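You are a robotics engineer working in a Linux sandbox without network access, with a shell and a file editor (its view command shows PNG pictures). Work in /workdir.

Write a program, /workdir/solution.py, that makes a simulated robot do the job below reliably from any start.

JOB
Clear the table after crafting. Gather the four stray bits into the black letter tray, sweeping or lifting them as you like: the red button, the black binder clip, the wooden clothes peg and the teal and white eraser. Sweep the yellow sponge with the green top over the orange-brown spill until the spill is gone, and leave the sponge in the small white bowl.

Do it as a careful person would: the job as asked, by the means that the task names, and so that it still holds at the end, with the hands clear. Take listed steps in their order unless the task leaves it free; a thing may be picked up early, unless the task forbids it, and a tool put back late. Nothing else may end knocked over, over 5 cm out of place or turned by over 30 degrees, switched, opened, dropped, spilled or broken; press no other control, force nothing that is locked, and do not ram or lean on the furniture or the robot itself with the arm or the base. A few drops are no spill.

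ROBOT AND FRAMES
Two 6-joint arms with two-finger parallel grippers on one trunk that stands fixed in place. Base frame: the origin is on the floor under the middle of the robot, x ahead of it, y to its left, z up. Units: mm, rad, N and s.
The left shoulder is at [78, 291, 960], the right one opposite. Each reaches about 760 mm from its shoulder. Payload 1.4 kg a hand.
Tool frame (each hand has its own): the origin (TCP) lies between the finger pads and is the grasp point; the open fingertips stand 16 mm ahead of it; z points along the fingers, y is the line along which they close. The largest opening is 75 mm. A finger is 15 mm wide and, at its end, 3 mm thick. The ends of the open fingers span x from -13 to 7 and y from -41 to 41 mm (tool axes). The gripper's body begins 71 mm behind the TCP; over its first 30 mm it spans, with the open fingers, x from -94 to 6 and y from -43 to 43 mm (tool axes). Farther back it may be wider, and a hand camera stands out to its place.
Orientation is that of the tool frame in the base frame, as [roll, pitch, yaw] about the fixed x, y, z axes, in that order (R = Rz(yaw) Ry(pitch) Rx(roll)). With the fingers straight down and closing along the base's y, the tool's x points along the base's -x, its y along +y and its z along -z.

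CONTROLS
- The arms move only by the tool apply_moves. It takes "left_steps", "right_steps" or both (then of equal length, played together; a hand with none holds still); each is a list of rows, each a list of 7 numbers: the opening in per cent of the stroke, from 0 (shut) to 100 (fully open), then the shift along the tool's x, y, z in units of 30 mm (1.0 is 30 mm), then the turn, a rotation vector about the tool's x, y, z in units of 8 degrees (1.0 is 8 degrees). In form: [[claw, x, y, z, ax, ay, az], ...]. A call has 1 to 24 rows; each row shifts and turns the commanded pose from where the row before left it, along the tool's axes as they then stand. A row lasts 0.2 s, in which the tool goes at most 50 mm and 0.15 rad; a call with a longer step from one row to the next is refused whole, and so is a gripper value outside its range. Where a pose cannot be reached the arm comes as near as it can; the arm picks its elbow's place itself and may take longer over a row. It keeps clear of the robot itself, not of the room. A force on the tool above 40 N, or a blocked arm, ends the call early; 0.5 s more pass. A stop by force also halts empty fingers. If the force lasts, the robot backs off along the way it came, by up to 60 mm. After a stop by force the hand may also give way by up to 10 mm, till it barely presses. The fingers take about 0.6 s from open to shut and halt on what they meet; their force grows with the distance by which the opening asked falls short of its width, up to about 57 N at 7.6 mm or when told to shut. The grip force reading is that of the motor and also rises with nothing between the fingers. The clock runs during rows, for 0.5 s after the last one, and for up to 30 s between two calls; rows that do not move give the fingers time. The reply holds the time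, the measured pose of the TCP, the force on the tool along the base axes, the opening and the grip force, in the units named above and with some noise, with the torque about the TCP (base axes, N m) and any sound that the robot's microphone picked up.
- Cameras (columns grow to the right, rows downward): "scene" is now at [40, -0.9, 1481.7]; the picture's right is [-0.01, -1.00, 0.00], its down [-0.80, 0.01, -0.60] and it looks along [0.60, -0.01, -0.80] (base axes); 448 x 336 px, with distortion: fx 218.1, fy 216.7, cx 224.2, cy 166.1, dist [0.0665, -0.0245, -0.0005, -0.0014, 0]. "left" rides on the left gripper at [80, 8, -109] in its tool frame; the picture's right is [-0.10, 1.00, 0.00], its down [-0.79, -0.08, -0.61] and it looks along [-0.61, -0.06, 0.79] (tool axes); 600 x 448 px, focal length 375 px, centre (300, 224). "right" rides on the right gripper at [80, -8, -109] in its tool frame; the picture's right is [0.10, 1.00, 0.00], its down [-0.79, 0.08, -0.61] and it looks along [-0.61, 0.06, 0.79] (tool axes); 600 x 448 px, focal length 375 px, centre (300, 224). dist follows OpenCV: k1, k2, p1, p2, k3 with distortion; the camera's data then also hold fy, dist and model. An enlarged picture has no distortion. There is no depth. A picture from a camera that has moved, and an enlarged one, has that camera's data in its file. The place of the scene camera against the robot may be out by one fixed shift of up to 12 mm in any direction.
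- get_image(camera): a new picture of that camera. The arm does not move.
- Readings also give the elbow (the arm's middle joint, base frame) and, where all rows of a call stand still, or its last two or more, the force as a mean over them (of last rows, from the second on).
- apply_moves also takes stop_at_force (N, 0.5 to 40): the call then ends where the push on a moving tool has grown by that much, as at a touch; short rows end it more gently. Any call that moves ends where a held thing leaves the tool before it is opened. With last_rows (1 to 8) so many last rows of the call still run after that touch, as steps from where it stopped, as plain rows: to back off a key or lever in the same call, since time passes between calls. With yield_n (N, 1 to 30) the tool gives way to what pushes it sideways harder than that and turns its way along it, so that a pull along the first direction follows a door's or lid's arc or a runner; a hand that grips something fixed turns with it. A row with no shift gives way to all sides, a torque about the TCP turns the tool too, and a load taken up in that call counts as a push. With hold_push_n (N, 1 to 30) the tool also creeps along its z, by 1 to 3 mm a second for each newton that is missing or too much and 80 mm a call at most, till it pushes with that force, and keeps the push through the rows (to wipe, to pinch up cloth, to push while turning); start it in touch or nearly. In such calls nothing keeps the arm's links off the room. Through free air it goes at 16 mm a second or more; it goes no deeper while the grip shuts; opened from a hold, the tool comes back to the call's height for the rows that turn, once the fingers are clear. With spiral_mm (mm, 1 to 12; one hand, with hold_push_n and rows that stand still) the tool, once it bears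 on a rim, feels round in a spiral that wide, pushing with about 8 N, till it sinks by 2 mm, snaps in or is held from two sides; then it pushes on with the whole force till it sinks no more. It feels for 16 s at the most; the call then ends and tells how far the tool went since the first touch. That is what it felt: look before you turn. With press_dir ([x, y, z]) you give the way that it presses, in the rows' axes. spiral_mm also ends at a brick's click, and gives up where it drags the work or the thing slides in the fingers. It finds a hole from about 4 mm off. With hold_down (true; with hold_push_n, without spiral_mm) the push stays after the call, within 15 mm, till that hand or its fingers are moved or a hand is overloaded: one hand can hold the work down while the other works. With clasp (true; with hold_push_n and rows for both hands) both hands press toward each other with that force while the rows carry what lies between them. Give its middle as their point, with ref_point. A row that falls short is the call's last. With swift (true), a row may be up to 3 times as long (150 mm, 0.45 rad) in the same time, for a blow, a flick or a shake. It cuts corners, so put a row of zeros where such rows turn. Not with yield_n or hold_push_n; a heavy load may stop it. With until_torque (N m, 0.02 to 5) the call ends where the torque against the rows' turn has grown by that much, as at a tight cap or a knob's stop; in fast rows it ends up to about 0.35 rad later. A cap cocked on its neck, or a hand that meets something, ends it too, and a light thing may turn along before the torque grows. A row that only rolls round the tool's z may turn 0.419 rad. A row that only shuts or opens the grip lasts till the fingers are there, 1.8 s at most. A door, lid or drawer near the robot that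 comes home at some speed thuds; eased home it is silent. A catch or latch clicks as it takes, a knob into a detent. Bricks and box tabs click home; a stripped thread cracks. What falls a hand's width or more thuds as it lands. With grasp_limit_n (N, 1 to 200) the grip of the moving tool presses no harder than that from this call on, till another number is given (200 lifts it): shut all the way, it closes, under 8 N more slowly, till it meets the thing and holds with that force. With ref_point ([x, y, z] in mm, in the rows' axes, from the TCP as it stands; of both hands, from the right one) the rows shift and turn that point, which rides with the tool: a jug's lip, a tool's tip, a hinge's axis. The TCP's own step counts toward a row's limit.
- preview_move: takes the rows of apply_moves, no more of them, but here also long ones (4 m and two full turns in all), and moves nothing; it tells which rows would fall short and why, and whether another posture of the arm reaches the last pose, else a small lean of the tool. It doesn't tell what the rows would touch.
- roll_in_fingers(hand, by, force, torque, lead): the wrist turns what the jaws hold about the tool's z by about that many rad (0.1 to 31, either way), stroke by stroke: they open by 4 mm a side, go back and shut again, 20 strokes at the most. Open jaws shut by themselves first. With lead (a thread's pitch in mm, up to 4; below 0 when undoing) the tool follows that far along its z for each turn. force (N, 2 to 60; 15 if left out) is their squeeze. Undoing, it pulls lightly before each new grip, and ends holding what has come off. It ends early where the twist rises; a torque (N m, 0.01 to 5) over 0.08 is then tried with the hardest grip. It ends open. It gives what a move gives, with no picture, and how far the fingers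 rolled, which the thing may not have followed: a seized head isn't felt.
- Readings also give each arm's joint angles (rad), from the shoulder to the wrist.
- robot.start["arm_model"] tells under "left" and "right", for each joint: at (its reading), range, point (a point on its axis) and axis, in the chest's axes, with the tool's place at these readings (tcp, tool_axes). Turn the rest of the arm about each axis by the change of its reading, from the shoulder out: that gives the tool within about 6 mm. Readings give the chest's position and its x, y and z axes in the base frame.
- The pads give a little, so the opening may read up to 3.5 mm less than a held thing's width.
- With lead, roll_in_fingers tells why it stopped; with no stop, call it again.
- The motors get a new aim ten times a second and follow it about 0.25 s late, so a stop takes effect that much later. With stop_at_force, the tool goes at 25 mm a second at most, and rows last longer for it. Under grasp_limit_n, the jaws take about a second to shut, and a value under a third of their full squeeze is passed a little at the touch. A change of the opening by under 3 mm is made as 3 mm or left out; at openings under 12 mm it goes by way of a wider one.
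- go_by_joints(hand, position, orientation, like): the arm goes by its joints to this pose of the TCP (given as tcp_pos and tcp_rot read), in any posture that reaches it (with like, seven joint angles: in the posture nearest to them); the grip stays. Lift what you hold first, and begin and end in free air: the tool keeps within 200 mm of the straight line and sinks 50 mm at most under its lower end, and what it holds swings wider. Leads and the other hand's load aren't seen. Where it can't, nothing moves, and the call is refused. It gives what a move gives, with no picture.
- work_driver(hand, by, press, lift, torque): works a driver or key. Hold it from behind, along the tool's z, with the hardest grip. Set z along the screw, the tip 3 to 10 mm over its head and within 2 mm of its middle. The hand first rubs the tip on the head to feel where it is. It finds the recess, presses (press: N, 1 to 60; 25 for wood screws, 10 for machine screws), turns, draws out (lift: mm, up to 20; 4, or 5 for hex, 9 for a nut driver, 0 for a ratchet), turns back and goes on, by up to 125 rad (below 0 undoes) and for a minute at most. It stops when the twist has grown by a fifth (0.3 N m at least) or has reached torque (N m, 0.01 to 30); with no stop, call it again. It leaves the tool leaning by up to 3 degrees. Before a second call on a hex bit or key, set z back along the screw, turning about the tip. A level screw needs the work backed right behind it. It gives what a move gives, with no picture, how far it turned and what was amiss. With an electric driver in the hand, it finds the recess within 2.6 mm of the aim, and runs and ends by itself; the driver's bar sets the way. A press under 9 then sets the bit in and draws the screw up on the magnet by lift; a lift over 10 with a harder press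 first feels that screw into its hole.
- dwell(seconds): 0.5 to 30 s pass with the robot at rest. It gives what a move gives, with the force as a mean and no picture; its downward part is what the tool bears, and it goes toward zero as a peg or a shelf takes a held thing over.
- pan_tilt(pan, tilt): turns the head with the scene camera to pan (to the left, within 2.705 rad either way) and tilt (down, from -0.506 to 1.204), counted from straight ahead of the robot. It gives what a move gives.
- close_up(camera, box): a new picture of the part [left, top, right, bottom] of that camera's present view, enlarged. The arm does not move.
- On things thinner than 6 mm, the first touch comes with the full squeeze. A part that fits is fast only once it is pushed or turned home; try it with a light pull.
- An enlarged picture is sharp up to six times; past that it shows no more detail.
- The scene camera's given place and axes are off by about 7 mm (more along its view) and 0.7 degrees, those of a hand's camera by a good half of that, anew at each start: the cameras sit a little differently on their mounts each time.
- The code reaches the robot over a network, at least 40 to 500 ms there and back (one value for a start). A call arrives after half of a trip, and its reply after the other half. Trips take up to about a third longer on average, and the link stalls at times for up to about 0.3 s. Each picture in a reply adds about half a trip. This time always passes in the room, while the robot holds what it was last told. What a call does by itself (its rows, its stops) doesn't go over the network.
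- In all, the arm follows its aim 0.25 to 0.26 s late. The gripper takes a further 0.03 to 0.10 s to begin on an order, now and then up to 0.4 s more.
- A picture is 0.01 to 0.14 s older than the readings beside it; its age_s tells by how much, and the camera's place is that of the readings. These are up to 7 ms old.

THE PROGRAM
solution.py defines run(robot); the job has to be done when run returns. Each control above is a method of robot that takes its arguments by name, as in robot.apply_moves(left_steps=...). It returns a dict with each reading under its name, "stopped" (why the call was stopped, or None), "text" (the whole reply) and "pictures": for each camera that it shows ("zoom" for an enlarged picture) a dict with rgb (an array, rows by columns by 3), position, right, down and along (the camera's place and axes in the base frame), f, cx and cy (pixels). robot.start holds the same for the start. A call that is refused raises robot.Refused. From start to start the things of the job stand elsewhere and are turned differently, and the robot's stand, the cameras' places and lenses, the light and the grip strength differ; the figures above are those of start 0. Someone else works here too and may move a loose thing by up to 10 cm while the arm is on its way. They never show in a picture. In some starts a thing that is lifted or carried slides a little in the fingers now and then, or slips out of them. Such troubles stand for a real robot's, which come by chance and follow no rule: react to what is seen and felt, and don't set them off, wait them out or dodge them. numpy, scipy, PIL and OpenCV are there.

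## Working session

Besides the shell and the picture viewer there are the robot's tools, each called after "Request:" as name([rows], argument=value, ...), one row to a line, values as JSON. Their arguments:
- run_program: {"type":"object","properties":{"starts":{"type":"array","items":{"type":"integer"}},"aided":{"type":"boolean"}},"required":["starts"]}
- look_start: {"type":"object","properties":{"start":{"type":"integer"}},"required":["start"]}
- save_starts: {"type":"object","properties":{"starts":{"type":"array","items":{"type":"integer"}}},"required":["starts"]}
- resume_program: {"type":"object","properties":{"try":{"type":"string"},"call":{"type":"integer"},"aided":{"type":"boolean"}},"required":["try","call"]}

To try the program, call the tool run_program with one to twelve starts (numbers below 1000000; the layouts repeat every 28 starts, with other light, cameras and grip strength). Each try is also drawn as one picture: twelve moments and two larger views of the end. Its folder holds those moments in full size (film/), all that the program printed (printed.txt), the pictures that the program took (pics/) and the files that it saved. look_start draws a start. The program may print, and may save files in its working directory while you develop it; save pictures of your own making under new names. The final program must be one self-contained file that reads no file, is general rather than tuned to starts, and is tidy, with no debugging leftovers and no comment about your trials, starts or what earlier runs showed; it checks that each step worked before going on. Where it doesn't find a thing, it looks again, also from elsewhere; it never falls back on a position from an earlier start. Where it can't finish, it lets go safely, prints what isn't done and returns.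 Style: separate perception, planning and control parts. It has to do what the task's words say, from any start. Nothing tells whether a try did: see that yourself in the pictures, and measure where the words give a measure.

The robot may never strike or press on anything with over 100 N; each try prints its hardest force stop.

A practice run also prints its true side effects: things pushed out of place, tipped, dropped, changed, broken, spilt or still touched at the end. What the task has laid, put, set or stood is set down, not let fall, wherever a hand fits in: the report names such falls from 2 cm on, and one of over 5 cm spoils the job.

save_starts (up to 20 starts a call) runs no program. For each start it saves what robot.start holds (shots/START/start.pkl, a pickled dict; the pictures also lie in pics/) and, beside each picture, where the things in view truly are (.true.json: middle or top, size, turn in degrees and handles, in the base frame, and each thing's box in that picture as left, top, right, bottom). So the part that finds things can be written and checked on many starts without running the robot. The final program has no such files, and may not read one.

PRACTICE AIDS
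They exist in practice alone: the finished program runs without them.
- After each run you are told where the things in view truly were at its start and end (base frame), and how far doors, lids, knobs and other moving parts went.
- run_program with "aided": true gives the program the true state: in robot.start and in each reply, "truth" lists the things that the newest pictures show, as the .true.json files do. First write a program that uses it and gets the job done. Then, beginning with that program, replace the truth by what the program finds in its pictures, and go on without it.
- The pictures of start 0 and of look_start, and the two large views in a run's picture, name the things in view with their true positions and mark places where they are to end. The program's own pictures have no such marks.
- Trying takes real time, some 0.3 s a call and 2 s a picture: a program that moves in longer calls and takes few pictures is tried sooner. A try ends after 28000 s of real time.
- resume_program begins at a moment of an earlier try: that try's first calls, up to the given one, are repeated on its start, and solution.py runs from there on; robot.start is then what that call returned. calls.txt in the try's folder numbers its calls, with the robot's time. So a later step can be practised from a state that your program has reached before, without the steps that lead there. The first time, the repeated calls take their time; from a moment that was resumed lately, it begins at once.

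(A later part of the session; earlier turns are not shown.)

```bash
cd /workdir/dev; sed -n 380,600p p2_see.py
```

```text
        background = window[:3 * half]
        dark = window < (np.median(background) + np.percentile(window, 10)) / 2
        count, labels = cv2.connectedComponents(dark.astype(np.uint8))
        if count < 2 or not dark[-1].any() or np.percentile(background, 30) < 0.6:
            return None
        rows, columns = np.nonzero(labels == np.bincount(labels[-1][dark[-1]]).argmax())
        below = rows - rows.min()
        if rows.min() < 8 or np.ptp(columns[below < 1.2 * half]) > 3.0 * half:
            return None
        return np.array([columns[below < 0.25 * half].mean() + 0.5, rows.min()]) / 4 + (left - 0.5, top - 0.5)


@dataclass(eq=False)
class Landmark:
    """A thing that stayed in one place while it was seen from several sides."""
    thing: Thing
    sightings: list


class Calibration:
    """Least-squares estimate of the errors of both arms and all cameras, from all that was seen."""
    ARM_SPREAD = np.r_[np.radians([2.5] * 6), [15.0] * 3, [3.0] * 3, np.radians([0.5] * 3)]
    SPREAD = {"scene": np.r_[[9.0] * 3, np.radians([0.8] * 3)], "left": ARM_SPREAD, "right": ARM_SPREAD}

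    def __init__(self, start):
        self.arms = {side: Kinematics(start, side) for side in SIDES}
        self.mounts = {}
        for side, arm in self.arms.items():
            position, axes = camera_pose(start["pictures"][side])
            self.mounts[side] = (arm.tool.T @ (position - arm.tcp), arm.tool.T @ axes)
        self.errors = {source: np.zeros(len(spread)) for source, spread in self.SPREAD.items()}
        self.settled = False
        self.landmarks = {side: [] for side in SIDES}
        self.fingertips = {side: [] for side in SIDES}
        self.touches = {side: [] for side in SIDES}      # joint readings with the open fingers on the table

    def start_over(self, side, landmarks):
        """Forgets what was learnt about one arm."""
        self.landmarks[side], self.fingertips[side], self.touches[side] = landmarks, [], []
        self.errors[side] = np.zeros(len(self.ARM_SPREAD))
        self.arms[side].offsets, self.arms[side].shift = np.zeros(6), np.zeros(3)

    def joints_at_picture(self, side, picture, near):
        position, axes = camera_pose(picture)
        tool = axes @ self.mounts[side][1].T
        return self.arms[side].joints_of_reading((position - tool @ self.mounts[side][0], tool), near)

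    def mount(self, side):
        """Pose of a hand's camera in its tool frame."""
        position, axes = self.mounts[side]
        return position + self.errors[side][9:12], axes @ turn(self.errors[side][12:])

    def from_tool(self, side, points):
        position, axes = self.mount(side)
        return (points - position) @ axes

    def cameras(self, source, views):
        if source == "scene":
            positions, axes = (np.array(part) for part in zip(*(view.read_pose for view in views)))
            return positions + self.errors[source][:3], axes @ turn(self.errors[source][3:])
        positions, tools = self.arms[source].true_pose(np.array([view.joints[source] for view in views]))
        position, axes = self.mount(source)
        return positions + tools @ position, tools @ axes

    def camera(self, view):
        positions, axes = self.cameras(view.source, [view])
        return positions[0], axes[0]

    def solve(self):
        marks = self.landmarks["left"] + self.landmarks["right"]
        groups = {source: [(mark.thing, sighting) for mark in marks for sighting in mark.sightings
                           if sighting.view.source == source] for source in self.SPREAD}
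        spread = np.concatenate(list(self.SPREAD.values()) + [(10.0, 10.0, 0.2)] * len(marks))
        first = np.concatenate(list(self.errors.values()) + [mark.thing.place for mark in marks])

        def misses(scaled):
            *errors, places = np.split(first + scaled * spread, np.cumsum([len(s) for s in self.SPREAD.values()]))
            self.errors = dict(zip(self.SPREAD, errors))
            for side, arm in self.arms.items():
                arm.offsets, arm.shift = self.errors[side][:6], self.errors[side][6:9]
            for mark, place in zip(marks, places.reshape(-1, 3)):
                mark.thing.place = place
            parts = [self.errors[source] / self.SPREAD[source] for source in self.SPREAD] + [0.01 * scaled]
            parts += [self.outline_misses(source, group) for source, group in groups.items() if group]
            parts += [self.fingertip_misses(side) for side in SIDES if self.fingertips[side]]
            return np.concatenate(parts + [self.touch_misses(side) for side in SIDES if self.touches[side]])

        misses(least_squares(misses, np.zeros(len(first)), max_nfev=25, ftol=1e-4).x)

    def outline_misses(self, source, group):
        """Outlines against the shapes; single bad extents, and bad sightings as a whole, count less."""
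        rows = []
        for (thing, sighting), position, axes in zip(group, *self.cameras(source, [s.view for _, s in group])):
            in_camera = (thing.corners_seen_from(position) - position) @ axes
            spread = 0.6 + 1.2 * sighting.depth / sighting.view.focal + 0.008 * thing.shape.size[0]
            off = (outline_extents(in_camera) - sighting.extents) * in_camera[0, 2] / spread
            rows.append((off - 0.5 * off[sighting.trusted].mean()) * sighting.trusted)
        rows = np.array(rows)
        rows /= (1 + (rows / 1.5) ** 2) ** 0.25
        size = (rows ** 2).mean(axis=1, keepdims=True) + 1e-9
        return (rows * np.sqrt(np.log1p(size) / size)).ravel()

    def fingertip_misses(self, side):
        """Fingertips must project to where they were seen."""
        points, rays = (np.array(part) for part in zip(*self.fingertips[side]))
        in_camera = self.from_tool(side, points)
        return np.arcsinh((in_camera - rays * in_camera[:, 2:])[:, :2].ravel() / 0.5)

    def touch_misses(self, side):
        """Fingertips must be at the table's height where they were felt to touch it."""
        tips = placed(tip_corners(STROKE), self.arms[side].true_pose(np.array(self.touches[side])))
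        return (tips[..., 2].min(axis=1) - TABLE_Z) / 0.6

    def note_touch(self, side, joints):
        self.touches[side].append(joints)
        self.solve()


class Observer:
    """Keeps the newest known place of each thing on the table."""

    def __init__(self, start):
        self.calibration = Calibration(start)
        self.things = {}
        self.table_edge = WORK_AREA[0][0]
        self.bare_spots = np.zeros((0, 3))

    def study(self, view):
        sure = self.calibration.settled or view.source == "scene"
        camera = self.calibration.camera(view)
        return Study(view, camera, self.table_edge, self.robot_mask(view, camera, 0.01 if sure else 0.035),
                     self.things.get("tray"), 0.02 if sure else 0.1)

    def robot_mask(self, view, camera, margin):
        """The part of a view that the robot's own hands and arms cover."""
        cube = prism(mirrored([(45.0, 45.0), (-45.0, 45.0)]), -45.0, 45.0)
        solids = []
        for side in SIDES if view.source == "scene" else (view.source,):
            arm = self.calibration.arms[side]
            position, tool = arm.true_pose(view.joints[side])
            parts = [finger_corners(view.gaps[side], -1), finger_corners(view.gaps[side], 1), HAND_BODY]
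            if view.source == "scene":
                parts.append(HAND_CAMERA)
                joints = arm.skeleton(view.joints[side])
                solids += [np.r_[a + cube, b + cube] for a, b in zip(joints, joints[1:])]
            solids += [part @ tool.T + position for part in parts]
        grow = round(view.focal * margin)
        return np.any([view.hull_mask((solid - camera[0]) @ camera[1], grow) for solid in solids], axis=0)

    def note_table(self, view):
        """Records the table's front edge and bare spots, and the tray, which all further study builds on."""
        self.table_edge = WORK_AREA[0][0]
        self.table_edge = self.study(view).front_edge()
        study = self.study(view)
        self.bare_spots = study.bare_spots()
        self.note(study, ["tray"])
        self.follow(study, "tray")

    def note_bearings(self, study, landmarks):
        """Refines the calibration by a hand camera's view of its own fingertips and of landmarks."""
        side, gap = study.view.source, study.view.gaps[study.view.source]
        for finger in (-1, 1):
            point = np.array([FINGERTIP_APEX[0], finger * (gap / 2 + FINGERTIP_APEX[1]), TIP])
            pixel = study.fingertip(study.view.pixels(self.calibration.from_tool(side, point)))
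            if pixel is not None:
                self.calibration.fingertips[side].append((point, study.view.rays(pixel)))
        for name, landmark in landmarks.items():
            sighting = self.sight(study, name)
            if sighting and sighting.trusted.sum() >= 18:
                landmark.sightings.append(sighting)
        self.calibration.solve()

    def sight(self, study, name):
        """The likeliest sighting of a thing: a good fit, wholly in view, near its last place."""
        known = self.things.get(name)

        def moved(sighting):
            return 100.0 if known is None else np.linalg.norm(sighting.thing.foot - known.foot)

        sightings = study.find(name, known)
        if name in BITS:
            larger = [self.things[other] for other in ("sponge", "bowl") if other in self.things]
            sightings = [s for s in sightings if all(other.beside(s.thing.foot) > 15.0 for other in larger)]
        if name == "sponge" and "bowl" in self.things:
            bowl = self.things["bowl"]
            on_bowl = study.find(name, known, floor=bowl.floor + bowl.shape.size[2] - WALL)
            sightings = ([s for s in sightings if bowl.beside(s.thing.foot) > 0.0]
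                         + [s for s in on_bowl if bowl.beside(s.thing.foot) < 0.0])
        sightings = [s for s in sightings if s.doubt < (1.5 if moved(s) < 25.0 else 1.0 - 0.05 * np.sum(~s.trusted))]
        return min(sightings, key=lambda s: s.doubt + 0.03 * np.sum(~s.trusted) + moved(s) / 300, default=None)

    def note(self, study, names, least_trusted=11):
        """Records the places of those of these things that the view shows, and returns their sightings."""
        sightings = {name: self.sight(study, name) for name in names}
        sightings = {name: s for name, s in sightings.items() if s and s.trusted.sum() >= least_trusted}
        self.things.update({name: sighting.thing for name, sighting in sightings.items()})
        return sightings

    def refine(self, study, names):
        """Corrects the places of those of these things that show wholly and about where they were."""
        for name in names:
            sighting = self.sight(study, name)
            if sighting and sighting.thing.sure and self.things[name].beside(sighting.thing.foot) < 10.0:
                self.things[name] = sighting.thing

    def follow(self, study, name):
        """Follows the tray or the bowl by its edges; false if it is not near its last place."""
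        thing = study.follow(self.things[name]) if name in self.things else None
        if thing is not None:
            self.things[name] = thing
        return thing is not None

    def find_spill(self, study):
        """The points of the largest brown puddle that is no part of a known thing, or None."""
        stains = [stain for stain in study.stains("brown", self.things.values())
                  if 25 < np.ptp(stain[:, :2], axis=0).min() and np.ptp(stain, axis=0).max() < 140]
        return max(stains, key=len, default=None)
```

```bash
cd /workdir/dev; cat p3_plan.py p4_move.py
```

```text
# ======================================================================================
# Planning
# ======================================================================================

HOVER = 95.0                # lifted by this much, fingers and held things clear the tray's walls
SKIM = 25.0                 # the sponge is lifted by this much between strokes
NUDGE = 15.0                # the tray is slid this far from a bit that lies against it
SIGHT_LINE = np.array([-0.37, 0.0, 0.93])      # from a hand's camera past its fingertips, in tool axes
CAMERA_ON_TOOL = np.array([80.0, 0.0, -110.0])


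def raised(pose, height):
    return pose[0] + UP * height, pose[1]


def leaning_out(arm, point, angles):
    """Turns that swing downward fingers away from the shoulder, which lets the arm reach farther."""
    return turn(-np.multiply.outer(angles, heading(arm.azimuth(point) + np.pi / 2)))


def hovering(pose):
    """The pose above or below this one at which the fingertips are at the height for travelling."""
    return raised(pose, TABLE_Z + HOVER - pose[0][2] - TIP * pose[1][2, 2])


def parking_pose(side):
    """Beside the robot, out of the head's view of the table."""
    outward = 1.0 if side == "left" else -1.0
    return np.array([200.0, outward * 570.0, TABLE_Z + 210.0]), turn_z(outward * 0.5) @ DOWN


def hand_points(gap):
    """Points on the underside of the hand, in the tool frame; closest together near the fingertips."""
    points = [HAND_BODY[HAND_BODY[:, 2] > -100], HAND_CAMERA[HAND_CAMERA[:, 2] > -100]]
    points = [part[np.unique(np.round(part / 20), axis=0, return_index=True)[1]] for part in points]
    for side in (-1, 1):
        tip, root = finger_corners(gap, side)[:8].reshape(2, 2, 2, 3)
        for share in (0.0, 0.06, 0.13, 0.22, 0.33, 0.45, 0.6, 0.8, 1.0):
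            heel, edge = tip + share * (root - tip)
            points += list(np.linspace(heel, edge, 2 + int(7 * share)))
    return np.concatenate(points)


def clearance(points, obstacles):
    """Least distance of each set of points to the obstacles."""
    return np.min([np.full(points.shape[:-2], 100.0)] + [o.distance(points).min(axis=-1) for o in obstacles], axis=0)


def best_in_reach(arm, poses, scores, heights=(0.0, HOVER)):
    """Index of the best-scoring pose that the arm reaches at all these heights above it, or None."""
    order = np.argsort(-scores)[:np.sum(np.isfinite(scores))]
    for batch in np.array_split(order, len(order) // 300 + 1) if len(order) else ():
        worth = scores[batch].copy()
        for height in heights:
            joints, reached = arm.reach(raised((poses[0][batch], poses[1][batch]), height))
            worth = np.where(reached, worth - 3.0 * np.maximum(0.9 - joints[:, 2], 0.0), -np.inf)
        if np.isfinite(worth.max()):
            return batch[np.argmax(worth)]
    return None


def plan_view(arm, point, swivel, distance):
    """A pose from which the hand's camera sees a point, with the hand turned by `swivel` from the arm's line."""
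    leans, swivels = combinations(np.arange(0.0, 0.9, 0.07), swivel * np.array([1.0, 0.7, 0.4]))
    rotations = leaning_out(arm, point, leans) @ turn_z(arm.azimuth(point) + swivels) @ DOWN
    positions = point - rotations @ (CAMERA_ON_TOOL + distance * SIGHT_LINE)
    lowest = placed(hand_points(STROKE), (positions, rotations))[..., 2].min(axis=1)
    positions[:, 2] += np.maximum(TABLE_Z + HOVER + 5.0 - lowest, 0.0)
    best = best_in_reach(arm, (positions, rotations), -8.0 * leans - 3.0 * np.abs(swivels - swivel), heights=(0.0,))
    return None if best is None else (positions[best], rotations[best])


def plan_touch(arm, spots, near, obstacles):
    """An upright tool pose with the open fingers on one of these spots of the table, near a point; or None."""
    spot, swivels = combinations(np.arange(len(spots)), (-1.2, 0.0, 1.2))
    poses = spots[spot] + UP * TIP, turn_z(arm.azimuth(spots[spot]) + swivels) @ DOWN
    free = clearance(placed(hand_points(STROKE), poses), obstacles) > 25.0
    best = best_in_reach(arm, poses, np.where(free, -0.05 * np.linalg.norm(spots[spot] - near, axis=1), -np.inf))
    return None if best is None else (poses[0][best], poses[1][best])


def search_points(side):
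    """Points that together show one half of the table, also where the tray hides it from the head."""
    outward = 1.0 if side == "left" else -1.0
    return [np.array([x, outward * y, TABLE_Z])
            for x, y in ((420, 420), (400, 190), (470, 20), (590, 190), (700, 60), (640, 380))]


@dataclass(frozen=True)
class Grip:
    """How a thing may be taken."""
    offsets: tuple      # places for the pads along its length, counted from the best one
    ways: int           # number of evenly spread hand yaws that suit it
    openings: tuple     # the widest is best
    widest: float       # fingers that hold it properly are no farther apart
    most_roll: float    # sideways lean of the hand at which both fingers still meet it
    force: float
    fuss: float = 1.0   # how much a lean of the hand counts against a grasp
    tips: float = 0.0   # height of the fingertips above the table
    shut_to: float = 0.0


GRIPS = {
    "button": Grip((0.0,), 24, (40.0, 32.0), 26.0, 0.0, 20.0, fuss=3.0),
    "clip": Grip((0.0,), 2, (48.0, 38.0), 31.0, 0.35, 12.0),
    "peg": Grip((0.0, 10.0, -10.0, 18.0), 2, (36.0, 26.0), 22.0, 0.3, 15.0),
    "eraser": Grip((0.0, -10.0, 10.0), 2, (46.0, 34.0), 28.0, 0.25, 20.0),
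    "sponge": Grip((0.0,), 2, (STROKE,), 66.0, 0.15, 9.0, tips=9.0, shut_to=24.0),
}
HAND_TURNS = np.linspace(-np.pi, np.pi, 24, endpoint=False)


@dataclass(eq=False)
class Grasp:
    thing: Thing
    pose: tuple
    opening: float
    room: float

    def is_like(self, other):
        return (self.opening == other.opening and np.linalg.norm(self.pose[0] - other.pose[0]) < 14.0
                and np.linalg.norm(turn_vector(self.pose[1].T @ other.pose[1])) < 0.2)

    def room_from(self, obstacles):
        return clearance(placed(hand_points(self.opening), self.pose), obstacles)

    def carried_to(self, feet, turns, tilt=np.eye(3)):
        """Tool poses that set the held thing on these points, turned by these angles and then tilted."""
        rotations = tilt @ turn_z(turns)
        return feet + rotations @ (self.pose[0] - self.thing.foot), rotations @ self.pose[1]

    def thing_at(self, pose):
        """The held thing, with the tool at this pose."""
        rotation = pose[1] @ self.pose[1].T
        foot = pose[0] + rotation @ (self.thing.foot - self.pose[0])
        return replace(self.thing, place=np.r_[foot[:2], self.thing.yaw + turn_vector(rotation)[2]], floor=foot[2])

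    def points(self):
        """The undersides of the hand and of the held thing, in the tool frame."""
        corners = self.thing.shape.body[:24]
        underside = self.thing.to_base(np.concatenate([corners * (share, 1, 1) for share in (1.0, 0.6, 0.2)]))
        return np.r_[hand_points(self.opening), (underside - self.pose[0]) @ self.pose[1]]


def pad_middles(leans, height):
    """For each lean of the hand, the middle of that part of a finger's face which meets a thing of this height."""
    face = np.array([(x, 0.0, TIP - back) for back in np.arange(0.0, 25.0, 0.5) for x in np.arange(-4.0 - back, 7.0)])
    heights = leans[:, 2] @ face.T
    meets = heights < heights.min(axis=1, keepdims=True) + height
    return meets @ face / meets.sum(axis=1, keepdims=True)


def plan_grasp(arm, thing, obstacles, table_edge, like=None, bound_for=()):
    """The grasp with most room, the best view and least lean, or None.

    Given tool axes `like`, it prefers a hand turned alike. Given points `bound_for`, it prefers a lean
    with which the arm can also hold the thing upright there, turned in many ways.
    """
    grip = GRIPS[thing.name]
    pitches, rolls = combinations(np.linspace(-0.7, 0.7, 15), np.unique(np.linspace(-1, 1, 9) * grip.most_roll))
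    leans = DOWN @ turn(np.outer(pitches, (0, 1, 0))) @ turn(np.outer(rolls, (1, 0, 0)))
    merits = -grip.fuss * (9.0 * np.abs(pitches) + 16.0 * np.abs(rolls))
    for point in bound_for:
        turned = turn_z(HAND_TURNS)[:, None] @ leans
        merits += 4.0 * np.sqrt(np.minimum(arm.reach((point - TIP * turned[..., 2], turned))[1].sum(axis=0), 5))

    offsets, yaws, lean, openings = combinations(
        grip.offsets, thing.yaw + np.arange(grip.ways) * 2 * np.pi / grip.ways, np.arange(len(leans)), grip.openings)
    rotations = turn_z(yaws) @ leans[lean]
    pads = pad_middles(leans, min(thing.shape.size[2], 17.0))[lean]
    positions = thing.to_base(np.outer(thing.shape.hold + offsets, (1, 0, 0))) - (rotations @ pads[..., None])[..., 0]
    rooms, over_edge = np.zeros(len(yaws)), np.zeros(len(yaws))
    for opening in grip.openings:
        these = openings == opening
        tips = placed(tip_corners(opening), (positions[these], rotations[these])).min(axis=1)
        positions[these, 2] += thing.floor + grip.tips - tips[:, 2]
        over_edge[these] = tips[:, 0] < table_edge + 4.0
        points = placed(hand_points(opening), (positions[these], rotations[these]))
        rooms[these] = np.where(points[..., 2].min(axis=1) < thing.floor - 0.1, -100.0, clearance(points, obstacles))
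    to_camera = positions + rotations @ CAMERA_ON_TOOL + UP * thing.shape.size[2] - thing.middle
    views = clearance(thing.middle + to_camera[:, None] * np.linspace(0.15, 0.6, 8)[:, None], obstacles)
    scores = (np.minimum(rooms, 14.0) + 2.0 * np.minimum(rooms, 5.0) + 0.6 * np.clip(views, 0.0, 14.0) + merits[lean]
              - 0.15 * np.abs(offsets) + 0.4 * openings - 6.0 * over_edge)
    if like is not None:
        scores -= 12.0 * np.linalg.norm(turn_vector(like.T @ rotations), axis=1)
    best = best_in_reach(arm, (positions, rotations), np.where(rooms > -2.0, scores, -np.inf))
    return None if best is None else Grasp(thing, (positions[best], rotations[best]), openings[best], rooms[best])


def plan_hover(arm, grasp):
    """A pose high over a grasp, turned alike, from which the camera sees the whole thing."""
    position, rotation = raised(grasp.pose, HOVER)
    to_thing, way = grasp.thing.middle - position - rotation @ CAMERA_ON_TOOL, rotation @ SIGHT_LINE
    aside = to_thing - way * to_thing[2] / way[2]
    poses = [(position + share * aside, rotation) for share in (1.0, 0.5)]
    return next((pose for pose in poses if arm.reach(pose)[1]), (position, rotation))


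def plan_nudge(arm, thing, tray):
    """Two tool poses between which the open fingers, passing over a bit, slide the tray away from it; or None."""
    halves, own = np.array(tray.shape.size[:2]) / 2, tray.to_own(thing.foot)[:2]
    side = np.arange(2) == np.argmax(np.abs(own) - halves)
    way = turn_z(tray.yaw) @ np.r_[-np.sign(own) * side, 0.0]
    wall = tray.to_base(np.r_[np.where(side, np.sign(own) * halves, np.clip(own, 45 - halves, halves - 45)), 36.0])
    yaws, leans = combinations(tray.yaw + HAND_TURNS, np.arange(0.0, 0.65, 0.1))
    rotations = leaning_out(arm, wall, leans) @ turn_z(yaws) @ DOWN
    points = placed(hand_points(STROKE), (wall - TIP * rotations[..., 2], rotations))
    ahead = np.where(points[..., 2] < tray.floor + tray.shape.size[2] + 5.0, (points - wall) @ way, 0.0).max(axis=1)
    ends = wall - TIP * rotations[..., 2] + np.outer(NUDGE - ahead, way)
    best = best_in_reach(arm, (ends, rotations), -ahead - 20.0 * leans)
    return None if best is None else [(ends[best] - back * way, rotations[best]) for back in (NUDGE + 15.0, 0.0)]


def plan_tray_place(arm, grasp, tray, gathered):
    """A tool pose that sets the held bit well inside the tray, apart from the bits already there."""
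    along, across, turns = combinations(np.linspace(-90, 90, 10), np.linspace(-60, 60, 7), HAND_TURNS)
    feet = tray.to_base(np.c_[along, across, np.full(len(along), WALL)])
    for tilt in leaning_out(arm, tray.foot, np.arange(0.0, 0.65, 0.15)):
        poses = grasp.carried_to(feet, turns, tilt)
        poses[0][:, 2] += feet[:, 2] - placed(grasp.points(), poses)[..., 2].min(axis=1)
        points = placed(grasp.points(), poses)
        rooms = np.minimum(tray.distance(points, from_inside=True).min(axis=1), clearance(points, gathered) + 5.0)
        scores = (np.minimum(rooms, 30.0) - 1.5 * np.abs(turns) - 0.04 * np.abs(along)
                  - 0.02 * np.linalg.norm(feet - grasp.thing.foot, axis=1))
        best = best_in_reach(arm, poses, np.where(rooms > 10.0, scores, -np.inf))
        if best is not None:
            return poses[0][best], poses[1][best]
    return None


def tray_goals(arm, tray):
    """A point over the near part of the tray, which a bit has to be brought to."""
    return [] if tray is None else [tray.foot - 45.0 * heading(arm.azimuth(tray.foot)) + UP * HOVER]


def sponge_goals(arm, stain, bowl):
    """The farthest points that the sponge has to be brought to."""
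    goals = [] if bowl is None else [bowl.foot + UP * HOVER]
    if stain is not None and len(stain):
        middle = stain.mean(axis=0)
        goals.append(middle + 45.0 * heading(arm.azimuth(middle)) + UP * SKIM)
    return goals


def plan_strokes(arm, grasp, stain, obstacles, table_edge):
    """Pairs of tool poses between which the held sponge passes over all points of a stain.

    The strokes run away from the shoulder where they can, because the soft wrist drags less that way.
    """
    length, width, _ = grasp.thing.shape.size
    outward = heading(arm.azimuth(stain.mean(axis=0)))
    options = []
    leads = (1.0, 0.3, -0.4)
    for hand_turn, endways, lead_in, lead_out, trust in zip(*combinations(HAND_TURNS, (0, 1), leads, leads, (0.4, 0.7))):
        way = heading(grasp.thing.yaw + hand_turn + (0.0 if endways else np.pi / 2))
        way *= 1.0 if way @ outward > 0 else -1.0
        across = np.cross(UP, way)
        depth, breadth = (length, width) if endways else (width, length)
        along, beside = stain @ way, stain @ across
        spread = max(np.ptp(beside) - trust * breadth, 10.0)      # only the sponge's middle is trusted to wipe
        lanes = (beside.min() + beside.max()) / 2 + spread * np.linspace(-0.5, 0.5, 3 + int(spread / breadth))
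        first = along.min() - lead_in * depth / 2
        last = max(along.max() + lead_out * depth / 2, first + 30.0)
        feet = lanes[:, None, None] * across + np.linspace(first, last, 4)[:, None] * way + UP * TABLE_Z
        poses = grasp.carried_to(feet, hand_turn)
        room = clearance(placed(grasp.points(), poses), obstacles).min()
        if room > 4.0 and feet[..., 0].min() > table_edge + 15.0:
            score = (min(room, 25.0) + 3.0 * (lead_in + lead_out) + 5.0 * (way @ outward) - 4.0 * endways
                     - 0.7 * abs(hand_turn) - 40.0 * trust)
            options.append((score, poses[0][:, [0, -1]], poses[1]))
    for _, ends, rotation in sorted(options, key=lambda option: -option[0]):
        trial = np.r_[ends, ends + UP * SKIM, ends[:, [0, 0]] + UP * HOVER].reshape(-1, 3)
        if arm.reach((trial, np.broadcast_to(rotation, (len(trial), 3, 3))))[1].all():
            return [((start, rotation), (end, rotation)) for start, end in ends]
    return None


def plan_asides(arm, grasp, spill):
    """Tool poses that hold the sponge over the table, out of the head's line of sight to the spill."""
    middle = spill.mean(axis=0)
    for outward in np.sign(middle[1]) * np.array([210.0, 280.0]):
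        ahead, turns = combinations(np.array([0.0, -40.0, -80.0]), HAND_TURNS)
        poses = grasp.carried_to(middle + np.c_[ahead, np.full((len(ahead), 2), (outward, HOVER))], turns)
        best = best_in_reach(arm, poses, 0.05 * ahead - np.abs(turns), heights=(0.0,))
        if best is not None:
            yield poses[0][best], poses[1][best]


def plan_bowl_place(arm, grasp, bowl, obstacles):
    """A tool pose that holds the sponge in the bowl's mouth, as level as the arm's reach allows."""
    turns, tilts = combinations(HAND_TURNS, np.arange(0.0, 0.5, 0.06))
    mouth = bowl.foot + UP * bowl.shape.size[2]
    poses = grasp.carried_to(mouth, turns, leaning_out(arm, mouth, tilts))
    rooms = clearance(placed(grasp.points(), raised(poses, -20.0)), obstacles)
    best = best_in_reach(arm, poses, np.minimum(rooms, 15.0) - 30.0 * tilts - 0.5 * np.abs(turns), (-15.0, 45.0))
    return None if best is None else (poses[0][best], poses[1][best])


# ======================================================================================
# Control
# ======================================================================================


class Setback(Exception):
    """A step did not work."""


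class Arm:
    """Moves one arm to true poses. Each move starts from the measured pose, so it takes up earlier errors."""
    ROW_SHIFT, ROW_TURN, MOST_ROWS = 30.0, np.radians(8.0), 24
    RUN_UP = np.array([0.014, 0.035, 0.03, -0.025, 0.01, 0.018])     # more than each joint's play
    CREEP = 3.5                                                      # mm a row when feeling for a touch

    def __init__(self, robot, readings, side, kinematics):
        self.robot, self.readings, self.side, self.kinematics = robot, readings, side, kinematics
        self.claw = 100.0
        self.opened = STROKE        # the gap that the fingers were last opened to
        self.grip = None            # while a thing is carried

    @property
    def read_pose(self):
        return (np.array(self.readings[f"{self.side}_tcp_pos"]),
                Rotation.from_euler("xyz", self.readings[f"{self.side}_tcp_rot"]).as_matrix())

    @property
    def joints(self):
        near = np.array(self.readings[f"{self.side}_joint angles"])[Kinematics.USED]
        return self.kinematics.joints_of_reading(self.read_pose, near)

    @property
    def pose(self):
        return self.kinematics.true_pose(self.joints)

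    @property
    def gap(self):
        return self.readings[f"{self.side}_finger_gap"]

    @property
    def holds(self):
        """Whether something keeps the fingers from closing as far as they are told."""
        if self.grip is None:
            return False
        pressing = self.readings[f"{self.side}_grip_force"] > 3.0
        return self.gap > self.grip.shut_to + 2.0 or (self.grip.shut_to > 0.0 and pressing)

    def play(self, steps, **options):
        """Plays rows of six numbers each. The gap, not the robot's alarm, decides whether a thing is lost."""
        for first in range(0, len(steps), self.MOST_ROWS):
            rows = [[self.claw, *map(float, step)] for step in steps[first:first + self.MOST_ROWS]]
            try:
                self.readings.update(self.robot.apply_moves(**{f"{self.side}_steps": rows}, **options))
            except self.robot.Refused as refusal:
                raise Setback(f"a move was refused ({refusal})") from refusal
            stopped = self.readings["stopped"]
            if self.grip is not None and not self.holds:
                self.grip = None
                raise Setback("it has slipped from the fingers")
            if stopped and "left the tool" not in stopped:
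                raise Setback(f"the {self.side} arm was {stopped}")
            if stopped:
                return

    def joints_for(self, pose):
        joints, reached = self.kinematics.reach(pose, within=12.0)
        if not reached:
            raise Setback("a pose is out of reach")
        return joints

    def steps(self, start, goal, pace):
        """Rows for a straight line between two postures, easing in and out; the wrist turns as its joints do."""
        line = self.kinematics.read_pose(goal)[0] - self.kinematics.read_pose(start)[0]
        for count in range(1, 200):
            shares = (1 - np.cos(np.linspace(0, np.pi, count + 1)))[:, None] / 2
            rotations = self.kinematics.read_pose(start + shares * (goal - start))[1]
            shifts = np.einsum("nij,ni->nj", rotations[:-1], np.diff(shares, axis=0) * line)
            turns = turn_vector(rotations[:-1].transpose(0, 2, 1) @ rotations[1:])
            if np.linalg.norm(shifts, axis=1).max() <= pace and np.linalg.norm(turns, axis=1).max() <= 0.14:
                break
        return np.c_[shifts / self.ROW_SHIFT, turns / self.ROW_TURN]

    def off(self, pose):
        return np.linalg.norm(self.pose[0] - pose[0])

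    def go(self, pose, pace=45.0, within=8.0):
        goal = self.joints_for(pose)
        for _ in range(5):
            self.play(self.steps(self.joints, goal, pace))
            if self.off(pose) < within and not self.readings["stopped"]:
                return
        if self.off(pose) > 20.0:
            raise Setback(f"the {self.side} arm does not get where it is sent")

    def settle(self, pose, within=1.5):
        """Comes down to a pose exactly. Every joint arrives from one side, so its friction lags alike each time."""
        goal = self.joints_for(pose)
        for _ in range(4):
            self.play(np.r_[self.steps(self.joints, goal - self.RUN_UP, 20.0), np.zeros((1, 6)),
                            self.steps(goal - self.RUN_UP, goal, 10.0)])
            if self.off(pose) < within:
                return

    def slide(self, shift, pace, **options):
        """Shifts the commanded pose without correcting it, as is right while contact bends the wrist."""
        count = int(np.ceil(np.linalg.norm(shift) / pace))
        step = np.r_[self.pose[1].T @ shift / (count * self.ROW_SHIFT), np.zeros(3)]
        self.play(np.tile(step, (count, 1)), **options)

    def rise_to(self, height):
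        for _ in range(5):
            missing = height - self.pose[0][2]
            if missing < 4.0:
                return
            self.slide(UP * missing, 15.0)

    def ease_up(self, height):
        """Takes the hand's weight off what it bears on, and lifts it by about this much."""
        goal = self.pose[0][2] + height
        for _ in range(6):
            if self.pose[0][2] < goal:
                self.slide(UP * 2.5, 2.5)

    def pressing(self, force):
        return {"hold_push_n": force, "press_dir": [float(part) for part in -self.pose[1].T @ UP]}

    def touch_down(self, force, expected, lowest):
        """Creeps down till the tool bears on something, or till the TCP is at `lowest`; returns its height."""
        for _ in range(20):
            height = self.pose[0][2]
            rows = int(np.clip((height - expected) / self.CREEP, 4, self.MOST_ROWS))
            self.play(np.zeros((rows, 6)), **self.pressing(force))
            if height - self.pose[0][2] < 1.2 or self.pose[0][2] < lowest:
                break
        return self.pose[0][2]

    def open_to(self, gap):
        self.opened, self.grip = min(float(gap), STROKE), None
        self.claw = 100.0 * self.opened / STROKE
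        self.play(np.zeros((1, 6)))

    def shut(self, grip):
        """Closes the fingers with a grip's force; true if they hold something of the right width."""
        self.claw = 100.0 * grip.shut_to / STROKE
        self.play(np.zeros((1, 6)), grasp_limit_n=grip.force)
        self.play(np.zeros((2, 6)))
        self.grip = grip
        if not self.holds or self.gap > grip.widest:
            self.grip = None
        return self.holds


class Cameras:
    """Takes pictures and hands them on as views, together with the arms' readings."""
    HEAD_TILT = 1.0

    def __init__(self, robot, readings, arms, calibration):
        self.robot, self.arms, self.calibration = robot, arms, calibration
        readings.update(robot.pan_tilt(pan=0.0, tilt=self.HEAD_TILT))
        self.overview = robot.get_image(camera="scene")["pictures"]["scene"]

    def view(self, source, picture, rgb, missing, focal, centre):
        joints = {side: arm.joints for side, arm in self.arms.items()}
        if source in joints:
            joints[source] = self.calibration.joints_at_picture(source, picture, joints[source])
        gaps = {side: arm.gap for side, arm in self.arms.items()}
        return View(source, rgb, missing, focal, np.array(centre), camera_pose(picture), joints, gaps)

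    def from_hand(self, side):
        picture = self.robot.get_image(camera=side)["pictures"][side]
        missing = np.zeros(picture["rgb"].shape[:2], bool)
        return self.view(side, picture, picture["rgb"], missing, picture["f"], (picture["cx"], picture["cy"]))

    def from_head(self, area, tiles=1):
        """An enlarged view of the table between the bounds ((x, x), (y, y)), made of tiles side by side."""
        overview = self.overview
        position, axes = camera_pose(overview)
        corners = (np.array([(x, y, TABLE_Z) for x in area[0] for y in area[1]]) - position) @ axes
        pixels = overview["f"] * corners[:, :2] / corners[:, 2:] + (overview["cx"], overview["cy"])
        (left, top), (right, bottom) = np.clip([pixels.min(axis=0), pixels.max(axis=0)], 3,
                                               np.array(overview["rgb"].shape[1::-1]) - 3)
        cuts = np.linspace(left, right, tiles + 1)
        boxes = [[int(a - 3), int(top), int(b + 3), int(bottom)] for a, b in zip(cuts, cuts[1:])]
        pictures = [self.robot.close_up(camera="scene", box=box)["pictures"]["zoom"] for box in boxes]
        return self.view("scene", pictures[0], *stitched(pictures))
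```

```bash
cd /workdir/dev; cat p5_job.py; cat dbg.py
```

```text
# ======================================================================================
# Job
# ======================================================================================


class Job:
    TRIES = 5
    LANDMARKS = ("button", "peg", "eraser", "sponge", "bowl")
    CALIBRATION_VIEWS = ((1.2, 300.0), (-1.2, 300.0), (0.0, 240.0), (1.2, 240.0), (-1.2, 240.0), (0.0, 330.0))

    def __init__(self, robot):
        readings = dict(robot.start)
        self.observer = Observer(robot.start)
        self.calibration, self.things = self.observer.calibration, self.observer.things
        self.arms = {side: Arm(robot, readings, side, self.calibration.arms[side]) for side in SIDES}
        self.cameras = Cameras(robot, readings, self.arms, self.calibration)
        self.gathered = {}          # the bits in the tray, with their places where these are known
        self.spill = None           # the points that the spill covered at first
        self.stain = None           # those that are still to be wiped
        self.stowed = False
        self.nudges_left = 2        # which keeps the tray near its place
        self.grasp = None           # the last one
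        self.search_swivels = cycle((0.0, 0.9, -0.9))

    def do(self):
        """Works through the task; returns the parts that are not done."""
        self.park_both()
        for arm in self.arms.values():
            self.persist(self.calibrate, arm)
        self.calibration.settled = True
        self.survey()
        for _ in range(2):
            self.gather_bits()
            if not (self.wiped and self.stowed):
                self.persist(self.use_sponge)
        self.park_both()
        return self.undone()

    @property
    def wiped(self):
        return self.spill is not None and len(self.stain) == 0

    def undone(self):
        parts = {f"the {name} is not in the tray": name in self.gathered for name in BITS}
        parts.update({"the spill is not gone": self.wiped, "the sponge is not in the bowl": self.stowed})
        return [part for part, done in parts.items() if not done]

    def persist(self, step, *arguments):
        return any(self.attempt(step, *arguments) for _ in range(self.TRIES))

    def attempt(self, step, *arguments):
        """Tries a step once. After a setback it frees the hands and looks at the table afresh."""
        try:
            step(*arguments)
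            return True
        except Setback as setback:
            print(f"Setback: {setback}.")
        for arm in self.arms.values():
            for remedy in (self.put_back, self.let_go):
                with suppress(Setback):
                    remedy(arm)
        self.park_both()
        self.survey()
        return False

    # ---- moving about ----

    def arm_for(self, point):
        return self.arms["left" if point[1] > 0.0 else "right"]

    def lift_clear(self, arm):
        """Raises the hand till its fingertips, and what they hold, can pass over the tray."""
        arm.rise_to(hovering(arm.pose)[0][2])

    def travel(self, arm, pose):
        """Takes one hand to a pose, high over everything and with the other arm out of the way."""
        for other in self.arms.values():
            if other is not arm:
                self.park(other)
        self.lift_clear(arm)
        arm.go(pose)

    def park(self, arm):
        pose = parking_pose(arm.side)
        if arm.off(pose) > 60.0:
            self.lift_clear(arm)
            arm.go(pose)

    def park_both(self):
        for arm in self.arms.values():
            with suppress(Setback):
                self.park(arm)

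    def put_back(self, arm):
        if arm.holds:
            self.travel(arm, hovering(self.grasp.pose))
            height = self.grasp.pose[0][2]
            arm.touch_down(2.0, height, height - 10.0)

    def let_go(self, arm):
        if 3.0 < arm.gap < arm.opened - 2.0:
            arm.open_to(arm.opened)
        self.lift_clear(arm)
        if arm.gap < STROKE - 2.0:
            arm.open_to(STROKE)

    # ---- looking ----

    def survey(self):
        """Looks over the whole table from the head and brings all that is known up to date."""
        view = self.cameras.from_head(WORK_AREA, tiles=3)
        self.observer.note_table(view)
        study = self.observer.study(view)
        sightings = self.observer.note(study, ["bowl"])
        if not sightings and not self.observer.follow(study, "bowl"):
            self.things.pop("bowl", None)
        self.stowed = "bowl" in self.things and study.sponge_in(self.things["bowl"])
        for name in (*BITS, "sponge"):
            if not (name in self.gathered and study.in_tray(name)):
                sightings.update(self.observer.note(study, [name]))
            if name in sightings:
                self.gathered.pop(name, None)
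            else:
                self.things.pop(name, None)
                self.notice_in_tray(study, name)
        self.notice_spill(study)
        return sightings

    def notice_in_tray(self, study, name):
        if name in BITS and study.in_tray(name):
            self.gathered.setdefault(name, None)
            return True
        return False

    def notice_spill(self, study):
        if self.spill is None:
            self.spill = self.stain = self.observer.find_spill(study)
        return self.spill is not None

    def look_at(self, arm, point, swivel, distance):
        """A study of a point through the hand's camera, or None if the arm cannot look there."""
        pose = plan_view(arm.kinematics, point, swivel, distance)
        if pose is None:
            return None
        self.travel(arm, pose)
        return self.observer.study(self.cameras.from_hand(arm.side))

    def search(self, name, notice):
        """Takes the hands' cameras over the table till `notice` finds what it is after in a study."""
        swivel = next(self.search_swivels)
        for arm in self.arms.values():
            for point in search_points(arm.side):
                study = self.look_at(arm, point, swivel, 330.0)
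                if study and notice(study):
                    return
        raise Setback(f"the {name} is nowhere to be seen")

    def locate(self, name):
        """Searches for a thing that the head has not seen."""
        if name not in self.things:
            self.search(name, lambda study: self.observer.note(study, [name], 18) or self.notice_in_tray(study, name))

    def calibrate(self, arm):
        """Shows the things on the arm's side to its camera from many sides, and fits the arm's errors."""
        before = self.survey()
        marks = {name: Landmark(replace(sighting.thing), [sighting]) for name, sighting in before.items()
                 if name in self.LANDMARKS and self.arm_for(sighting.thing.foot) is arm}
        if not marks:
            raise Setback(f"there is nothing for the {arm.side} hand to take its bearings from")
        self.calibration.start_over(arm.side, list(marks.values()))
        for mark, (swivel, distance) in zip(cycle(marks.values()), self.CALIBRATION_VIEWS):
            study = self.look_at(arm, mark.thing.foot, swivel, distance)
            if study:
                self.observer.note_bearings(study, marks)
        self.feel_table(arm, np.mean([mark.thing.foot for mark in marks.values()], axis=0))
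        self.park(arm)
        after = self.survey()
        for name in marks:
            if name not in after or after[name].shift_from(before[name]) > 3.0:
                raise Setback(f"the {name} has been moved")

    def feel_table(self, arm, near):
        """Touches the bare table near a point, which tells its height better than pictures do."""
        pose = plan_touch(arm.kinematics, self.observer.bare_spots, near, self.obstacles())
        if pose is None:
            return
        self.travel(arm, hovering(pose))
        arm.open_to(STROKE)
        self.observer.note_bearings(self.observer.study(self.cameras.from_hand(arm.side)), {})
        height = pose[0][2]
        if abs(arm.touch_down(2.0, height, height - 22.0) - height) > 20.0:
            raise Setback("the table is not felt where it is seen")
        self.calibration.note_touch(arm.side, arm.joints)

    # ---- taking and carrying things ----

    def obstacles(self, *apart_from):
        return [thing for name, thing in self.things.items() if name not in apart_from]

    def grasp_for(self, name, like=None):
        thing = self.things[name]
        arm = self.arm_for(thing.foot).kinematics
        obstacles = self.obstacles(name, "bowl" if thing.floor > TABLE_Z else None)
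        goals = (tray_goals(arm, self.things.get("tray")) if name in BITS
                 else sponge_goals(arm, self.stain, self.things.get("bowl")))
        return plan_grasp(arm, thing, obstacles, self.observer.table_edge, like, goals)

    def shift_seen(self, arm, name):
        """Looks with the hand's camera; returns how far the thing lies from where it was thought to be."""
        before = self.things[name]
        study = self.observer.study(self.cameras.from_hand(arm.side))
        self.observer.refine(study, [bit for bit in BITS if bit in self.things and bit != name])
        if not self.observer.note(study, [name]) and not study.hides(before):
            raise Setback(f"the {name} is not where it was seen")
        shift = np.linalg.norm(self.things[name].foot - before.foot)
        if before.sure and not self.things[name].sure and shift < 15.0:
            self.things[name], shift = before, 0.0
        return shift

    def approach(self, arm, name):
        """Brings the open hand just above a thing, following it if it has been moved."""
        grasp, looked_from = self.grasp_for(name), None
        for _ in range(7):
            if grasp is None or self.arm_for(grasp.thing.foot) is not arm:
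                raise Setback(f"there is no way to take the {name}")
            if looked_from is not None and grasp.is_like(looked_from):
                if np.linalg.norm((arm.pose[0] - grasp.pose[0])[:2]) > 12.0:
                    self.travel(arm, hovering(grasp.pose))
                arm.settle(raised(grasp.pose, grasp.thing.shape.size[2] - GRIPS[name].tips + 10.0))
                if self.shift_seen(arm, name) < 3.0:
                    return grasp
            else:
                self.travel(arm, plan_hover(arm.kinematics, grasp))
                arm.open_to(grasp.opening)
                self.shift_seen(arm, name)
            grasp, looked_from = self.grasp_for(name, like=grasp.pose[1]), grasp
        raise Setback(f"the {name} does not stay in one place")

    def take(self, name):
        """Grips a thing and lifts it; returns the arm and the grasp as it came about."""
        arm, grip = self.arm_for(self.things[name].foot), GRIPS[name]
        self.grasp = grasp = self.approach(arm, name)
        height = grasp.pose[0][2]
        if grip.tips:
            arm.go(grasp.pose, pace=10.0, within=4.0)
        elif arm.touch_down(2.0, height, height - 10.0) > height + 6.0:
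            self.feel_table(arm, grasp.thing.foot)
            raise Setback(f"a finger has landed on top of something at the {name}")
        if not arm.shut(grip) and arm.gap > grip.widest:      # a fingertip may have caught on the table's edge
            arm.open_to(grasp.opening)
            arm.ease_up(3.0)
            arm.shut(grip)
        if not arm.holds:
            raise Setback(f"the fingers have missed the {name}")
        grasp.pose = arm.pose
        self.lift_clear(arm)
        return arm, grasp

    def release(self, arm):
        """Lets go of a bit that has touched down. The hand first takes its weight off, so that it drags nothing."""
        arm.ease_up(1.5)
        arm.open_to(arm.gap + 14.0)
        self.lift_clear(arm)

    def carry_over(self, arm, name, plan):
        """Brings a held thing just above its planned pose in the tray or the bowl, following these if they move."""
        confirmed = False
        for _ in range(4):
            pose = plan()
            if pose is None:
                raise Setback(f"the {name} is out of reach")
            self.travel(arm, hovering(pose))
            if name == "bowl":
                arm.settle(raised(pose, 10.0))
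            if confirmed or self.look_again(name)[1] < 12.0:
                return pose
            self.park(arm)          # since the arm hides much, a clear look has the last word
            self.things[name], shift = self.look_again(name)
            confirmed = shift < 12.0
        raise Setback(f"the {name} does not stay in one place")

    def look_again(self, name):
        """The tray or the bowl as the head sees it now, and how far that is from its last place."""
        before = self.things[name]
        seen = self.observer.study(self.cameras.from_head(around(before, 110.0))).follow(before)
        return (seen, np.linalg.norm(seen.foot - before.foot)) if seen else (before, np.inf)

    # ---- the bits ----

    def gather_bits(self):
        """Gathers the bits, those with most room around them first, till the head sees none left."""
        tries = dict.fromkeys(BITS, 0)

        def effort(name):
            grasp = self.grasp_for(name) if name in self.things else None
            return tries[name], -min(grasp.room, 8.0) if grasp else np.inf

        while left := [name for name in BITS if name not in self.gathered and tries[name] < self.TRIES]:
            name = min(left, key=effort)
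            tries[name] += 1
            if self.attempt(self.gather, name, 3.0 * tries[name]) and len(left) == 1:
                self.park_both()
                self.survey()

    def gather(self, name, least_room):
        self.locate("tray")
        self.locate(name)
        if name in self.things:
            self.make_room(name, least_room)
        if name in self.gathered:
            return
        arm, grasp = self.take(name)
        others = list(filter(None, self.gathered.values()))
        pose = self.carry_over(arm, "tray", lambda: plan_tray_place(arm.kinematics, grasp, self.things["tray"], others))
        height = pose[0][2]
        if arm.touch_down(2.0, height, height - 12.0) > height + 15.0:
            raise Setback("something is in the way above the tray's floor")
        self.gathered[name] = grasp.thing_at(pose)
        del self.things[name]
        self.release(arm)

    def make_room(self, name, least_room):
        """Slides the tray a little aside if a bit lies too close to its wall for the fingers."""
        thing, tray, grasp = self.things[name], self.things["tray"], self.grasp_for(name)
        cramped = grasp.room_from([tray]) < least_room if grasp else tray.beside(thing.foot) < 30.0
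        arm = self.arm_for(thing.foot)
        poses = plan_nudge(arm.kinematics, thing, tray) if cramped and self.nudges_left else None
        if poses is None:
            return
        self.nudges_left -= 1
        start, end = poses
        self.travel(arm, hovering(start))
        arm.open_to(STROKE)
        for pose in (start, end, start):
            arm.go(pose, pace=8.0, within=4.0)
        self.park(arm)
        self.survey()
        self.locate(name)

    # ---- the sponge ----

    def use_sponge(self):
        if self.spill is None:
            self.search("spill", self.notice_spill)
        self.locate("bowl")
        self.locate("sponge")
        arm, grasp = self.take("sponge")
        for _ in range(4):
            strokes = None if self.wiped else plan_strokes(arm.kinematics, grasp, self.stain, self.obstacles("sponge"),
                                                           self.observer.table_edge)
            if strokes is None:
                break
            self.wipe(arm, strokes)
            self.check_spill(arm, grasp)
        self.put_in_bowl(arm, grasp)

    def wipe(self, arm, strokes):
        self.travel(arm, hovering(strokes[0][0]))
        for start, end in strokes * 2:
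            arm.go(raised(start, SKIM), pace=25.0, within=6.0)
            arm.touch_down(1.0, start[0][2], start[0][2] - 6.0)
            arm.slide(end[0] - start[0], 10.0, **arm.pressing(1.0))
            arm.rise_to(end[0][2] + SKIM)
        arm.go(raised(strokes[-1][0], SKIM), pace=25.0)

    def check_spill(self, arm, grasp):
        """Holds the sponge aside and sees from the head what is left of the spill."""
        for pose in plan_asides(arm.kinematics, grasp, self.spill):
            self.travel(arm, pose)
            stain = self.observer.study(self.cameras.from_head(bounds(self.spill, 70.0))).remains(self.spill)
            if stain is not None:
                self.stain = stain
                return
        raise Setback("the spill's place cannot be seen")

    def put_in_bowl(self, arm, grasp):
        others = self.obstacles("sponge", "bowl")
        pose = self.carry_over(arm, "bowl", lambda: plan_bowl_place(arm.kinematics, grasp, self.things["bowl"], others))
        arm.touch_down(2.0, pose[0][2] - 5.0, pose[0][2] - 12.0)
        arm.open_to(STROKE)
        self.park(arm)
        self.survey()
        if not self.stowed:
            raise Setback("the sponge has not settled in the bowl")


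def run(robot):
    for part in Job(robot).do():
        print(f"Not done: {part}.")
"""development wrappers: record every reply, print positions"""
import sys,pickle,time; sys.path.insert(0,'/workdir/dev')
import importlib, sol; importlib.reload(sol)
from sol import *
np.set_printoptions(precision=1,suppress=True,linewidth=170)
class Rec:
    def __init__(s,robot): s._r=robot; s.start=robot.start; s.Refused=robot.Refused; s.log=[('start',{},robot.start)]
    def __getattr__(s,n):
        def f(**kw):
            r=getattr(s._r,n)(**kw); s.log.append((n,kw,r)); return r
        return f
    def save(s): pickle.dump(s.log,open('log.pkl','wb'))
def tipz(arm): return placed(tip_corners(arm.gap),arm.pose)[:,2].min()-TABLE_Z
def show(arm,tag,target=None):
    r=arm.readings; p,R=arm.pose
    e='' if target is None else f"err(tool) {target[1].T@(p-target[0])} rot {np.degrees(turn_vector(target[1].T@R))}"
    print(f"{tag} t={r['clock']} tipz {tipz(arm):.1f} {e} F {r[arm.side+'_contact_force']} gap {arm.gap} grip {r[arm.side+'_grip_force']} {r['stopped'] or ''}")
def trace(names=('settle','touch_down','shut','open_to')):
    """prints the arm's state after these Arm methods"""
    for n in names:
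        def wrapd(f,n=n):
            def g(self,*a,**k):
                r=f(self,*a,**k); show(self,'  '+n,a[0] if n in('settle','go') else None); return r
            return g
        setattr(Arm,n,wrapd(getattr(Arm,n)))
class EndOfLog(BaseException): pass
class Replay:
    """feeds a logged run back to the program"""
    class Refused(Exception): pass
    def __init__(s,run,stop=10**9): s.log=pickle.load(open(run+'/log.pkl','rb')); s.start=s.log[0][2]; s.k=0; s.stop=stop
    def __getattr__(s,n):
        def f(**kw):
            s.k+=1
            if s.k>=min(len(s.log),s.stop) or s.log[s.k][0]!=n: raise EndOfLog(s.k,n)
            return s.log[s.k][2]
        return f
class Hybrid:
    """replays a logged run up to call k, then goes on with the real (resumed) robot"""
    def __init__(s,robot,run,k): s._r=robot; s.Refused=robot.Refused; s.old=pickle.load(open('/workdir/runs/'+run+'/log.pkl','rb'))[:k+1]; s.start=s.old[0][2]; s.n=0
    def __getattr__(s,n):
        def f(**kw):
            s.n+=1
            if s.n<len(s.old):
                assert s.old[s.n][0]==n,(s.n,n,s.old[s.n][0]); return s.old[s.n][2]
            return getattr(s._r,n)(**kw)
        return f
def true(reply,name):
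    return next(([round(v) for v in t['centre']] for t in reply.get('truth') or [] if t['name']==name),None)
def full(robot,patch=None,out='.'):
    """runs the real program, with a trace to trace.txt and the log to log.pkl"""
    import contextlib,builtins
    rec=Rec(robot); f=open(out+'/trace.txt','w')
    def quiet(fn):
        def g(*a,**k):
            with contextlib.redirect_stdout(f): return fn(*a,**k)
        return g
    global show
    show=quiet(show); trace(('settle','touch_down','shut','open_to'))
    def loud(*a): builtins.print(f'[{len(rec.log)-1}]',*a); builtins.print(f'[{len(rec.log)-1}]',*a,file=f)
    sol.print=loud
    for n in ('calibrate','gather','make_room','use_sponge','wipe','check_spill','put_in_bowl','survey','search'):
        def w(fn,n=n):
            def g(self,*a):
                builtins.print(f'[{len(rec.log)-1}]',n,[x for x in a if isinstance(x,str)],file=f); r=fn(self,*a)
                if n=='survey': builtins.print('     ',{k:np.round(v.place[:2]).tolist() for k,v in self.things.items()},'in tray',list(self.gathered),self.stowed,file=f)
                if n=='check_spill': builtins.print('      left',len(self.stain),file=f)
                return r
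            return g
        setattr(Job,n,w(getattr(Job,n)))
    views={}; old=Observer.study
    def study(self,view):
        st=old(self,view); k=len(rec.log)-1; tray=self.things.get('tray')
        truth=next((e[2]['truth'] for e in rec.log[::-1] if e[2].get('truth')),None)
        views[k]=dict(k=k,view={**vars(view),'missing':None,'rgb':cv2.imencode('.png',np.round(view.rgb).astype(np.uint8))[1]},camera=(st.position,st.axes),edge=self.table_edge,
                      blind=np.packbits(st.blind),tray=None if tray is None else tray.place.copy(),slack=st.slack,truth=truth,things={n:t.place.copy() for n,t in self.things.items()})
        return st
    Observer.study=study
    if patch: patch(rec)
    try: sol.run(rec)
    finally:
        f.close(); pickle.dump(views,open(out+'/views.pkl','wb'))
        if out=='.': rec.save()
def load_views(run): return pickle.load(open(run+'/views.pkl','rb'))
def restudy(v):
    rgb=cv2.imdecode(v['view']['rgb'],1); h,w=rgb.shape[:2]; view=View(**{**v['view'],'rgb':rgb,'missing':np.zeros((h,w),bool)})
    tray=None if v['tray'] is None else Thing('tray',SHAPES['tray'][0],v['tray'])
    return Study(view,v['camera'],v['edge'],cv2.morphologyEx(np.unpackbits(v['blind'])[:h*w].reshape(h,w),cv2.MORPH_OPEN,np.ones((11,11)))>0,tray,v['slack'])
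TRUE_NAMES={'button':'button','clip':'binder clip','peg':'clothes peg','eraser':'eraser','sponge':'sponge','bowl':'small bowl','tray':'letter tray'}
```

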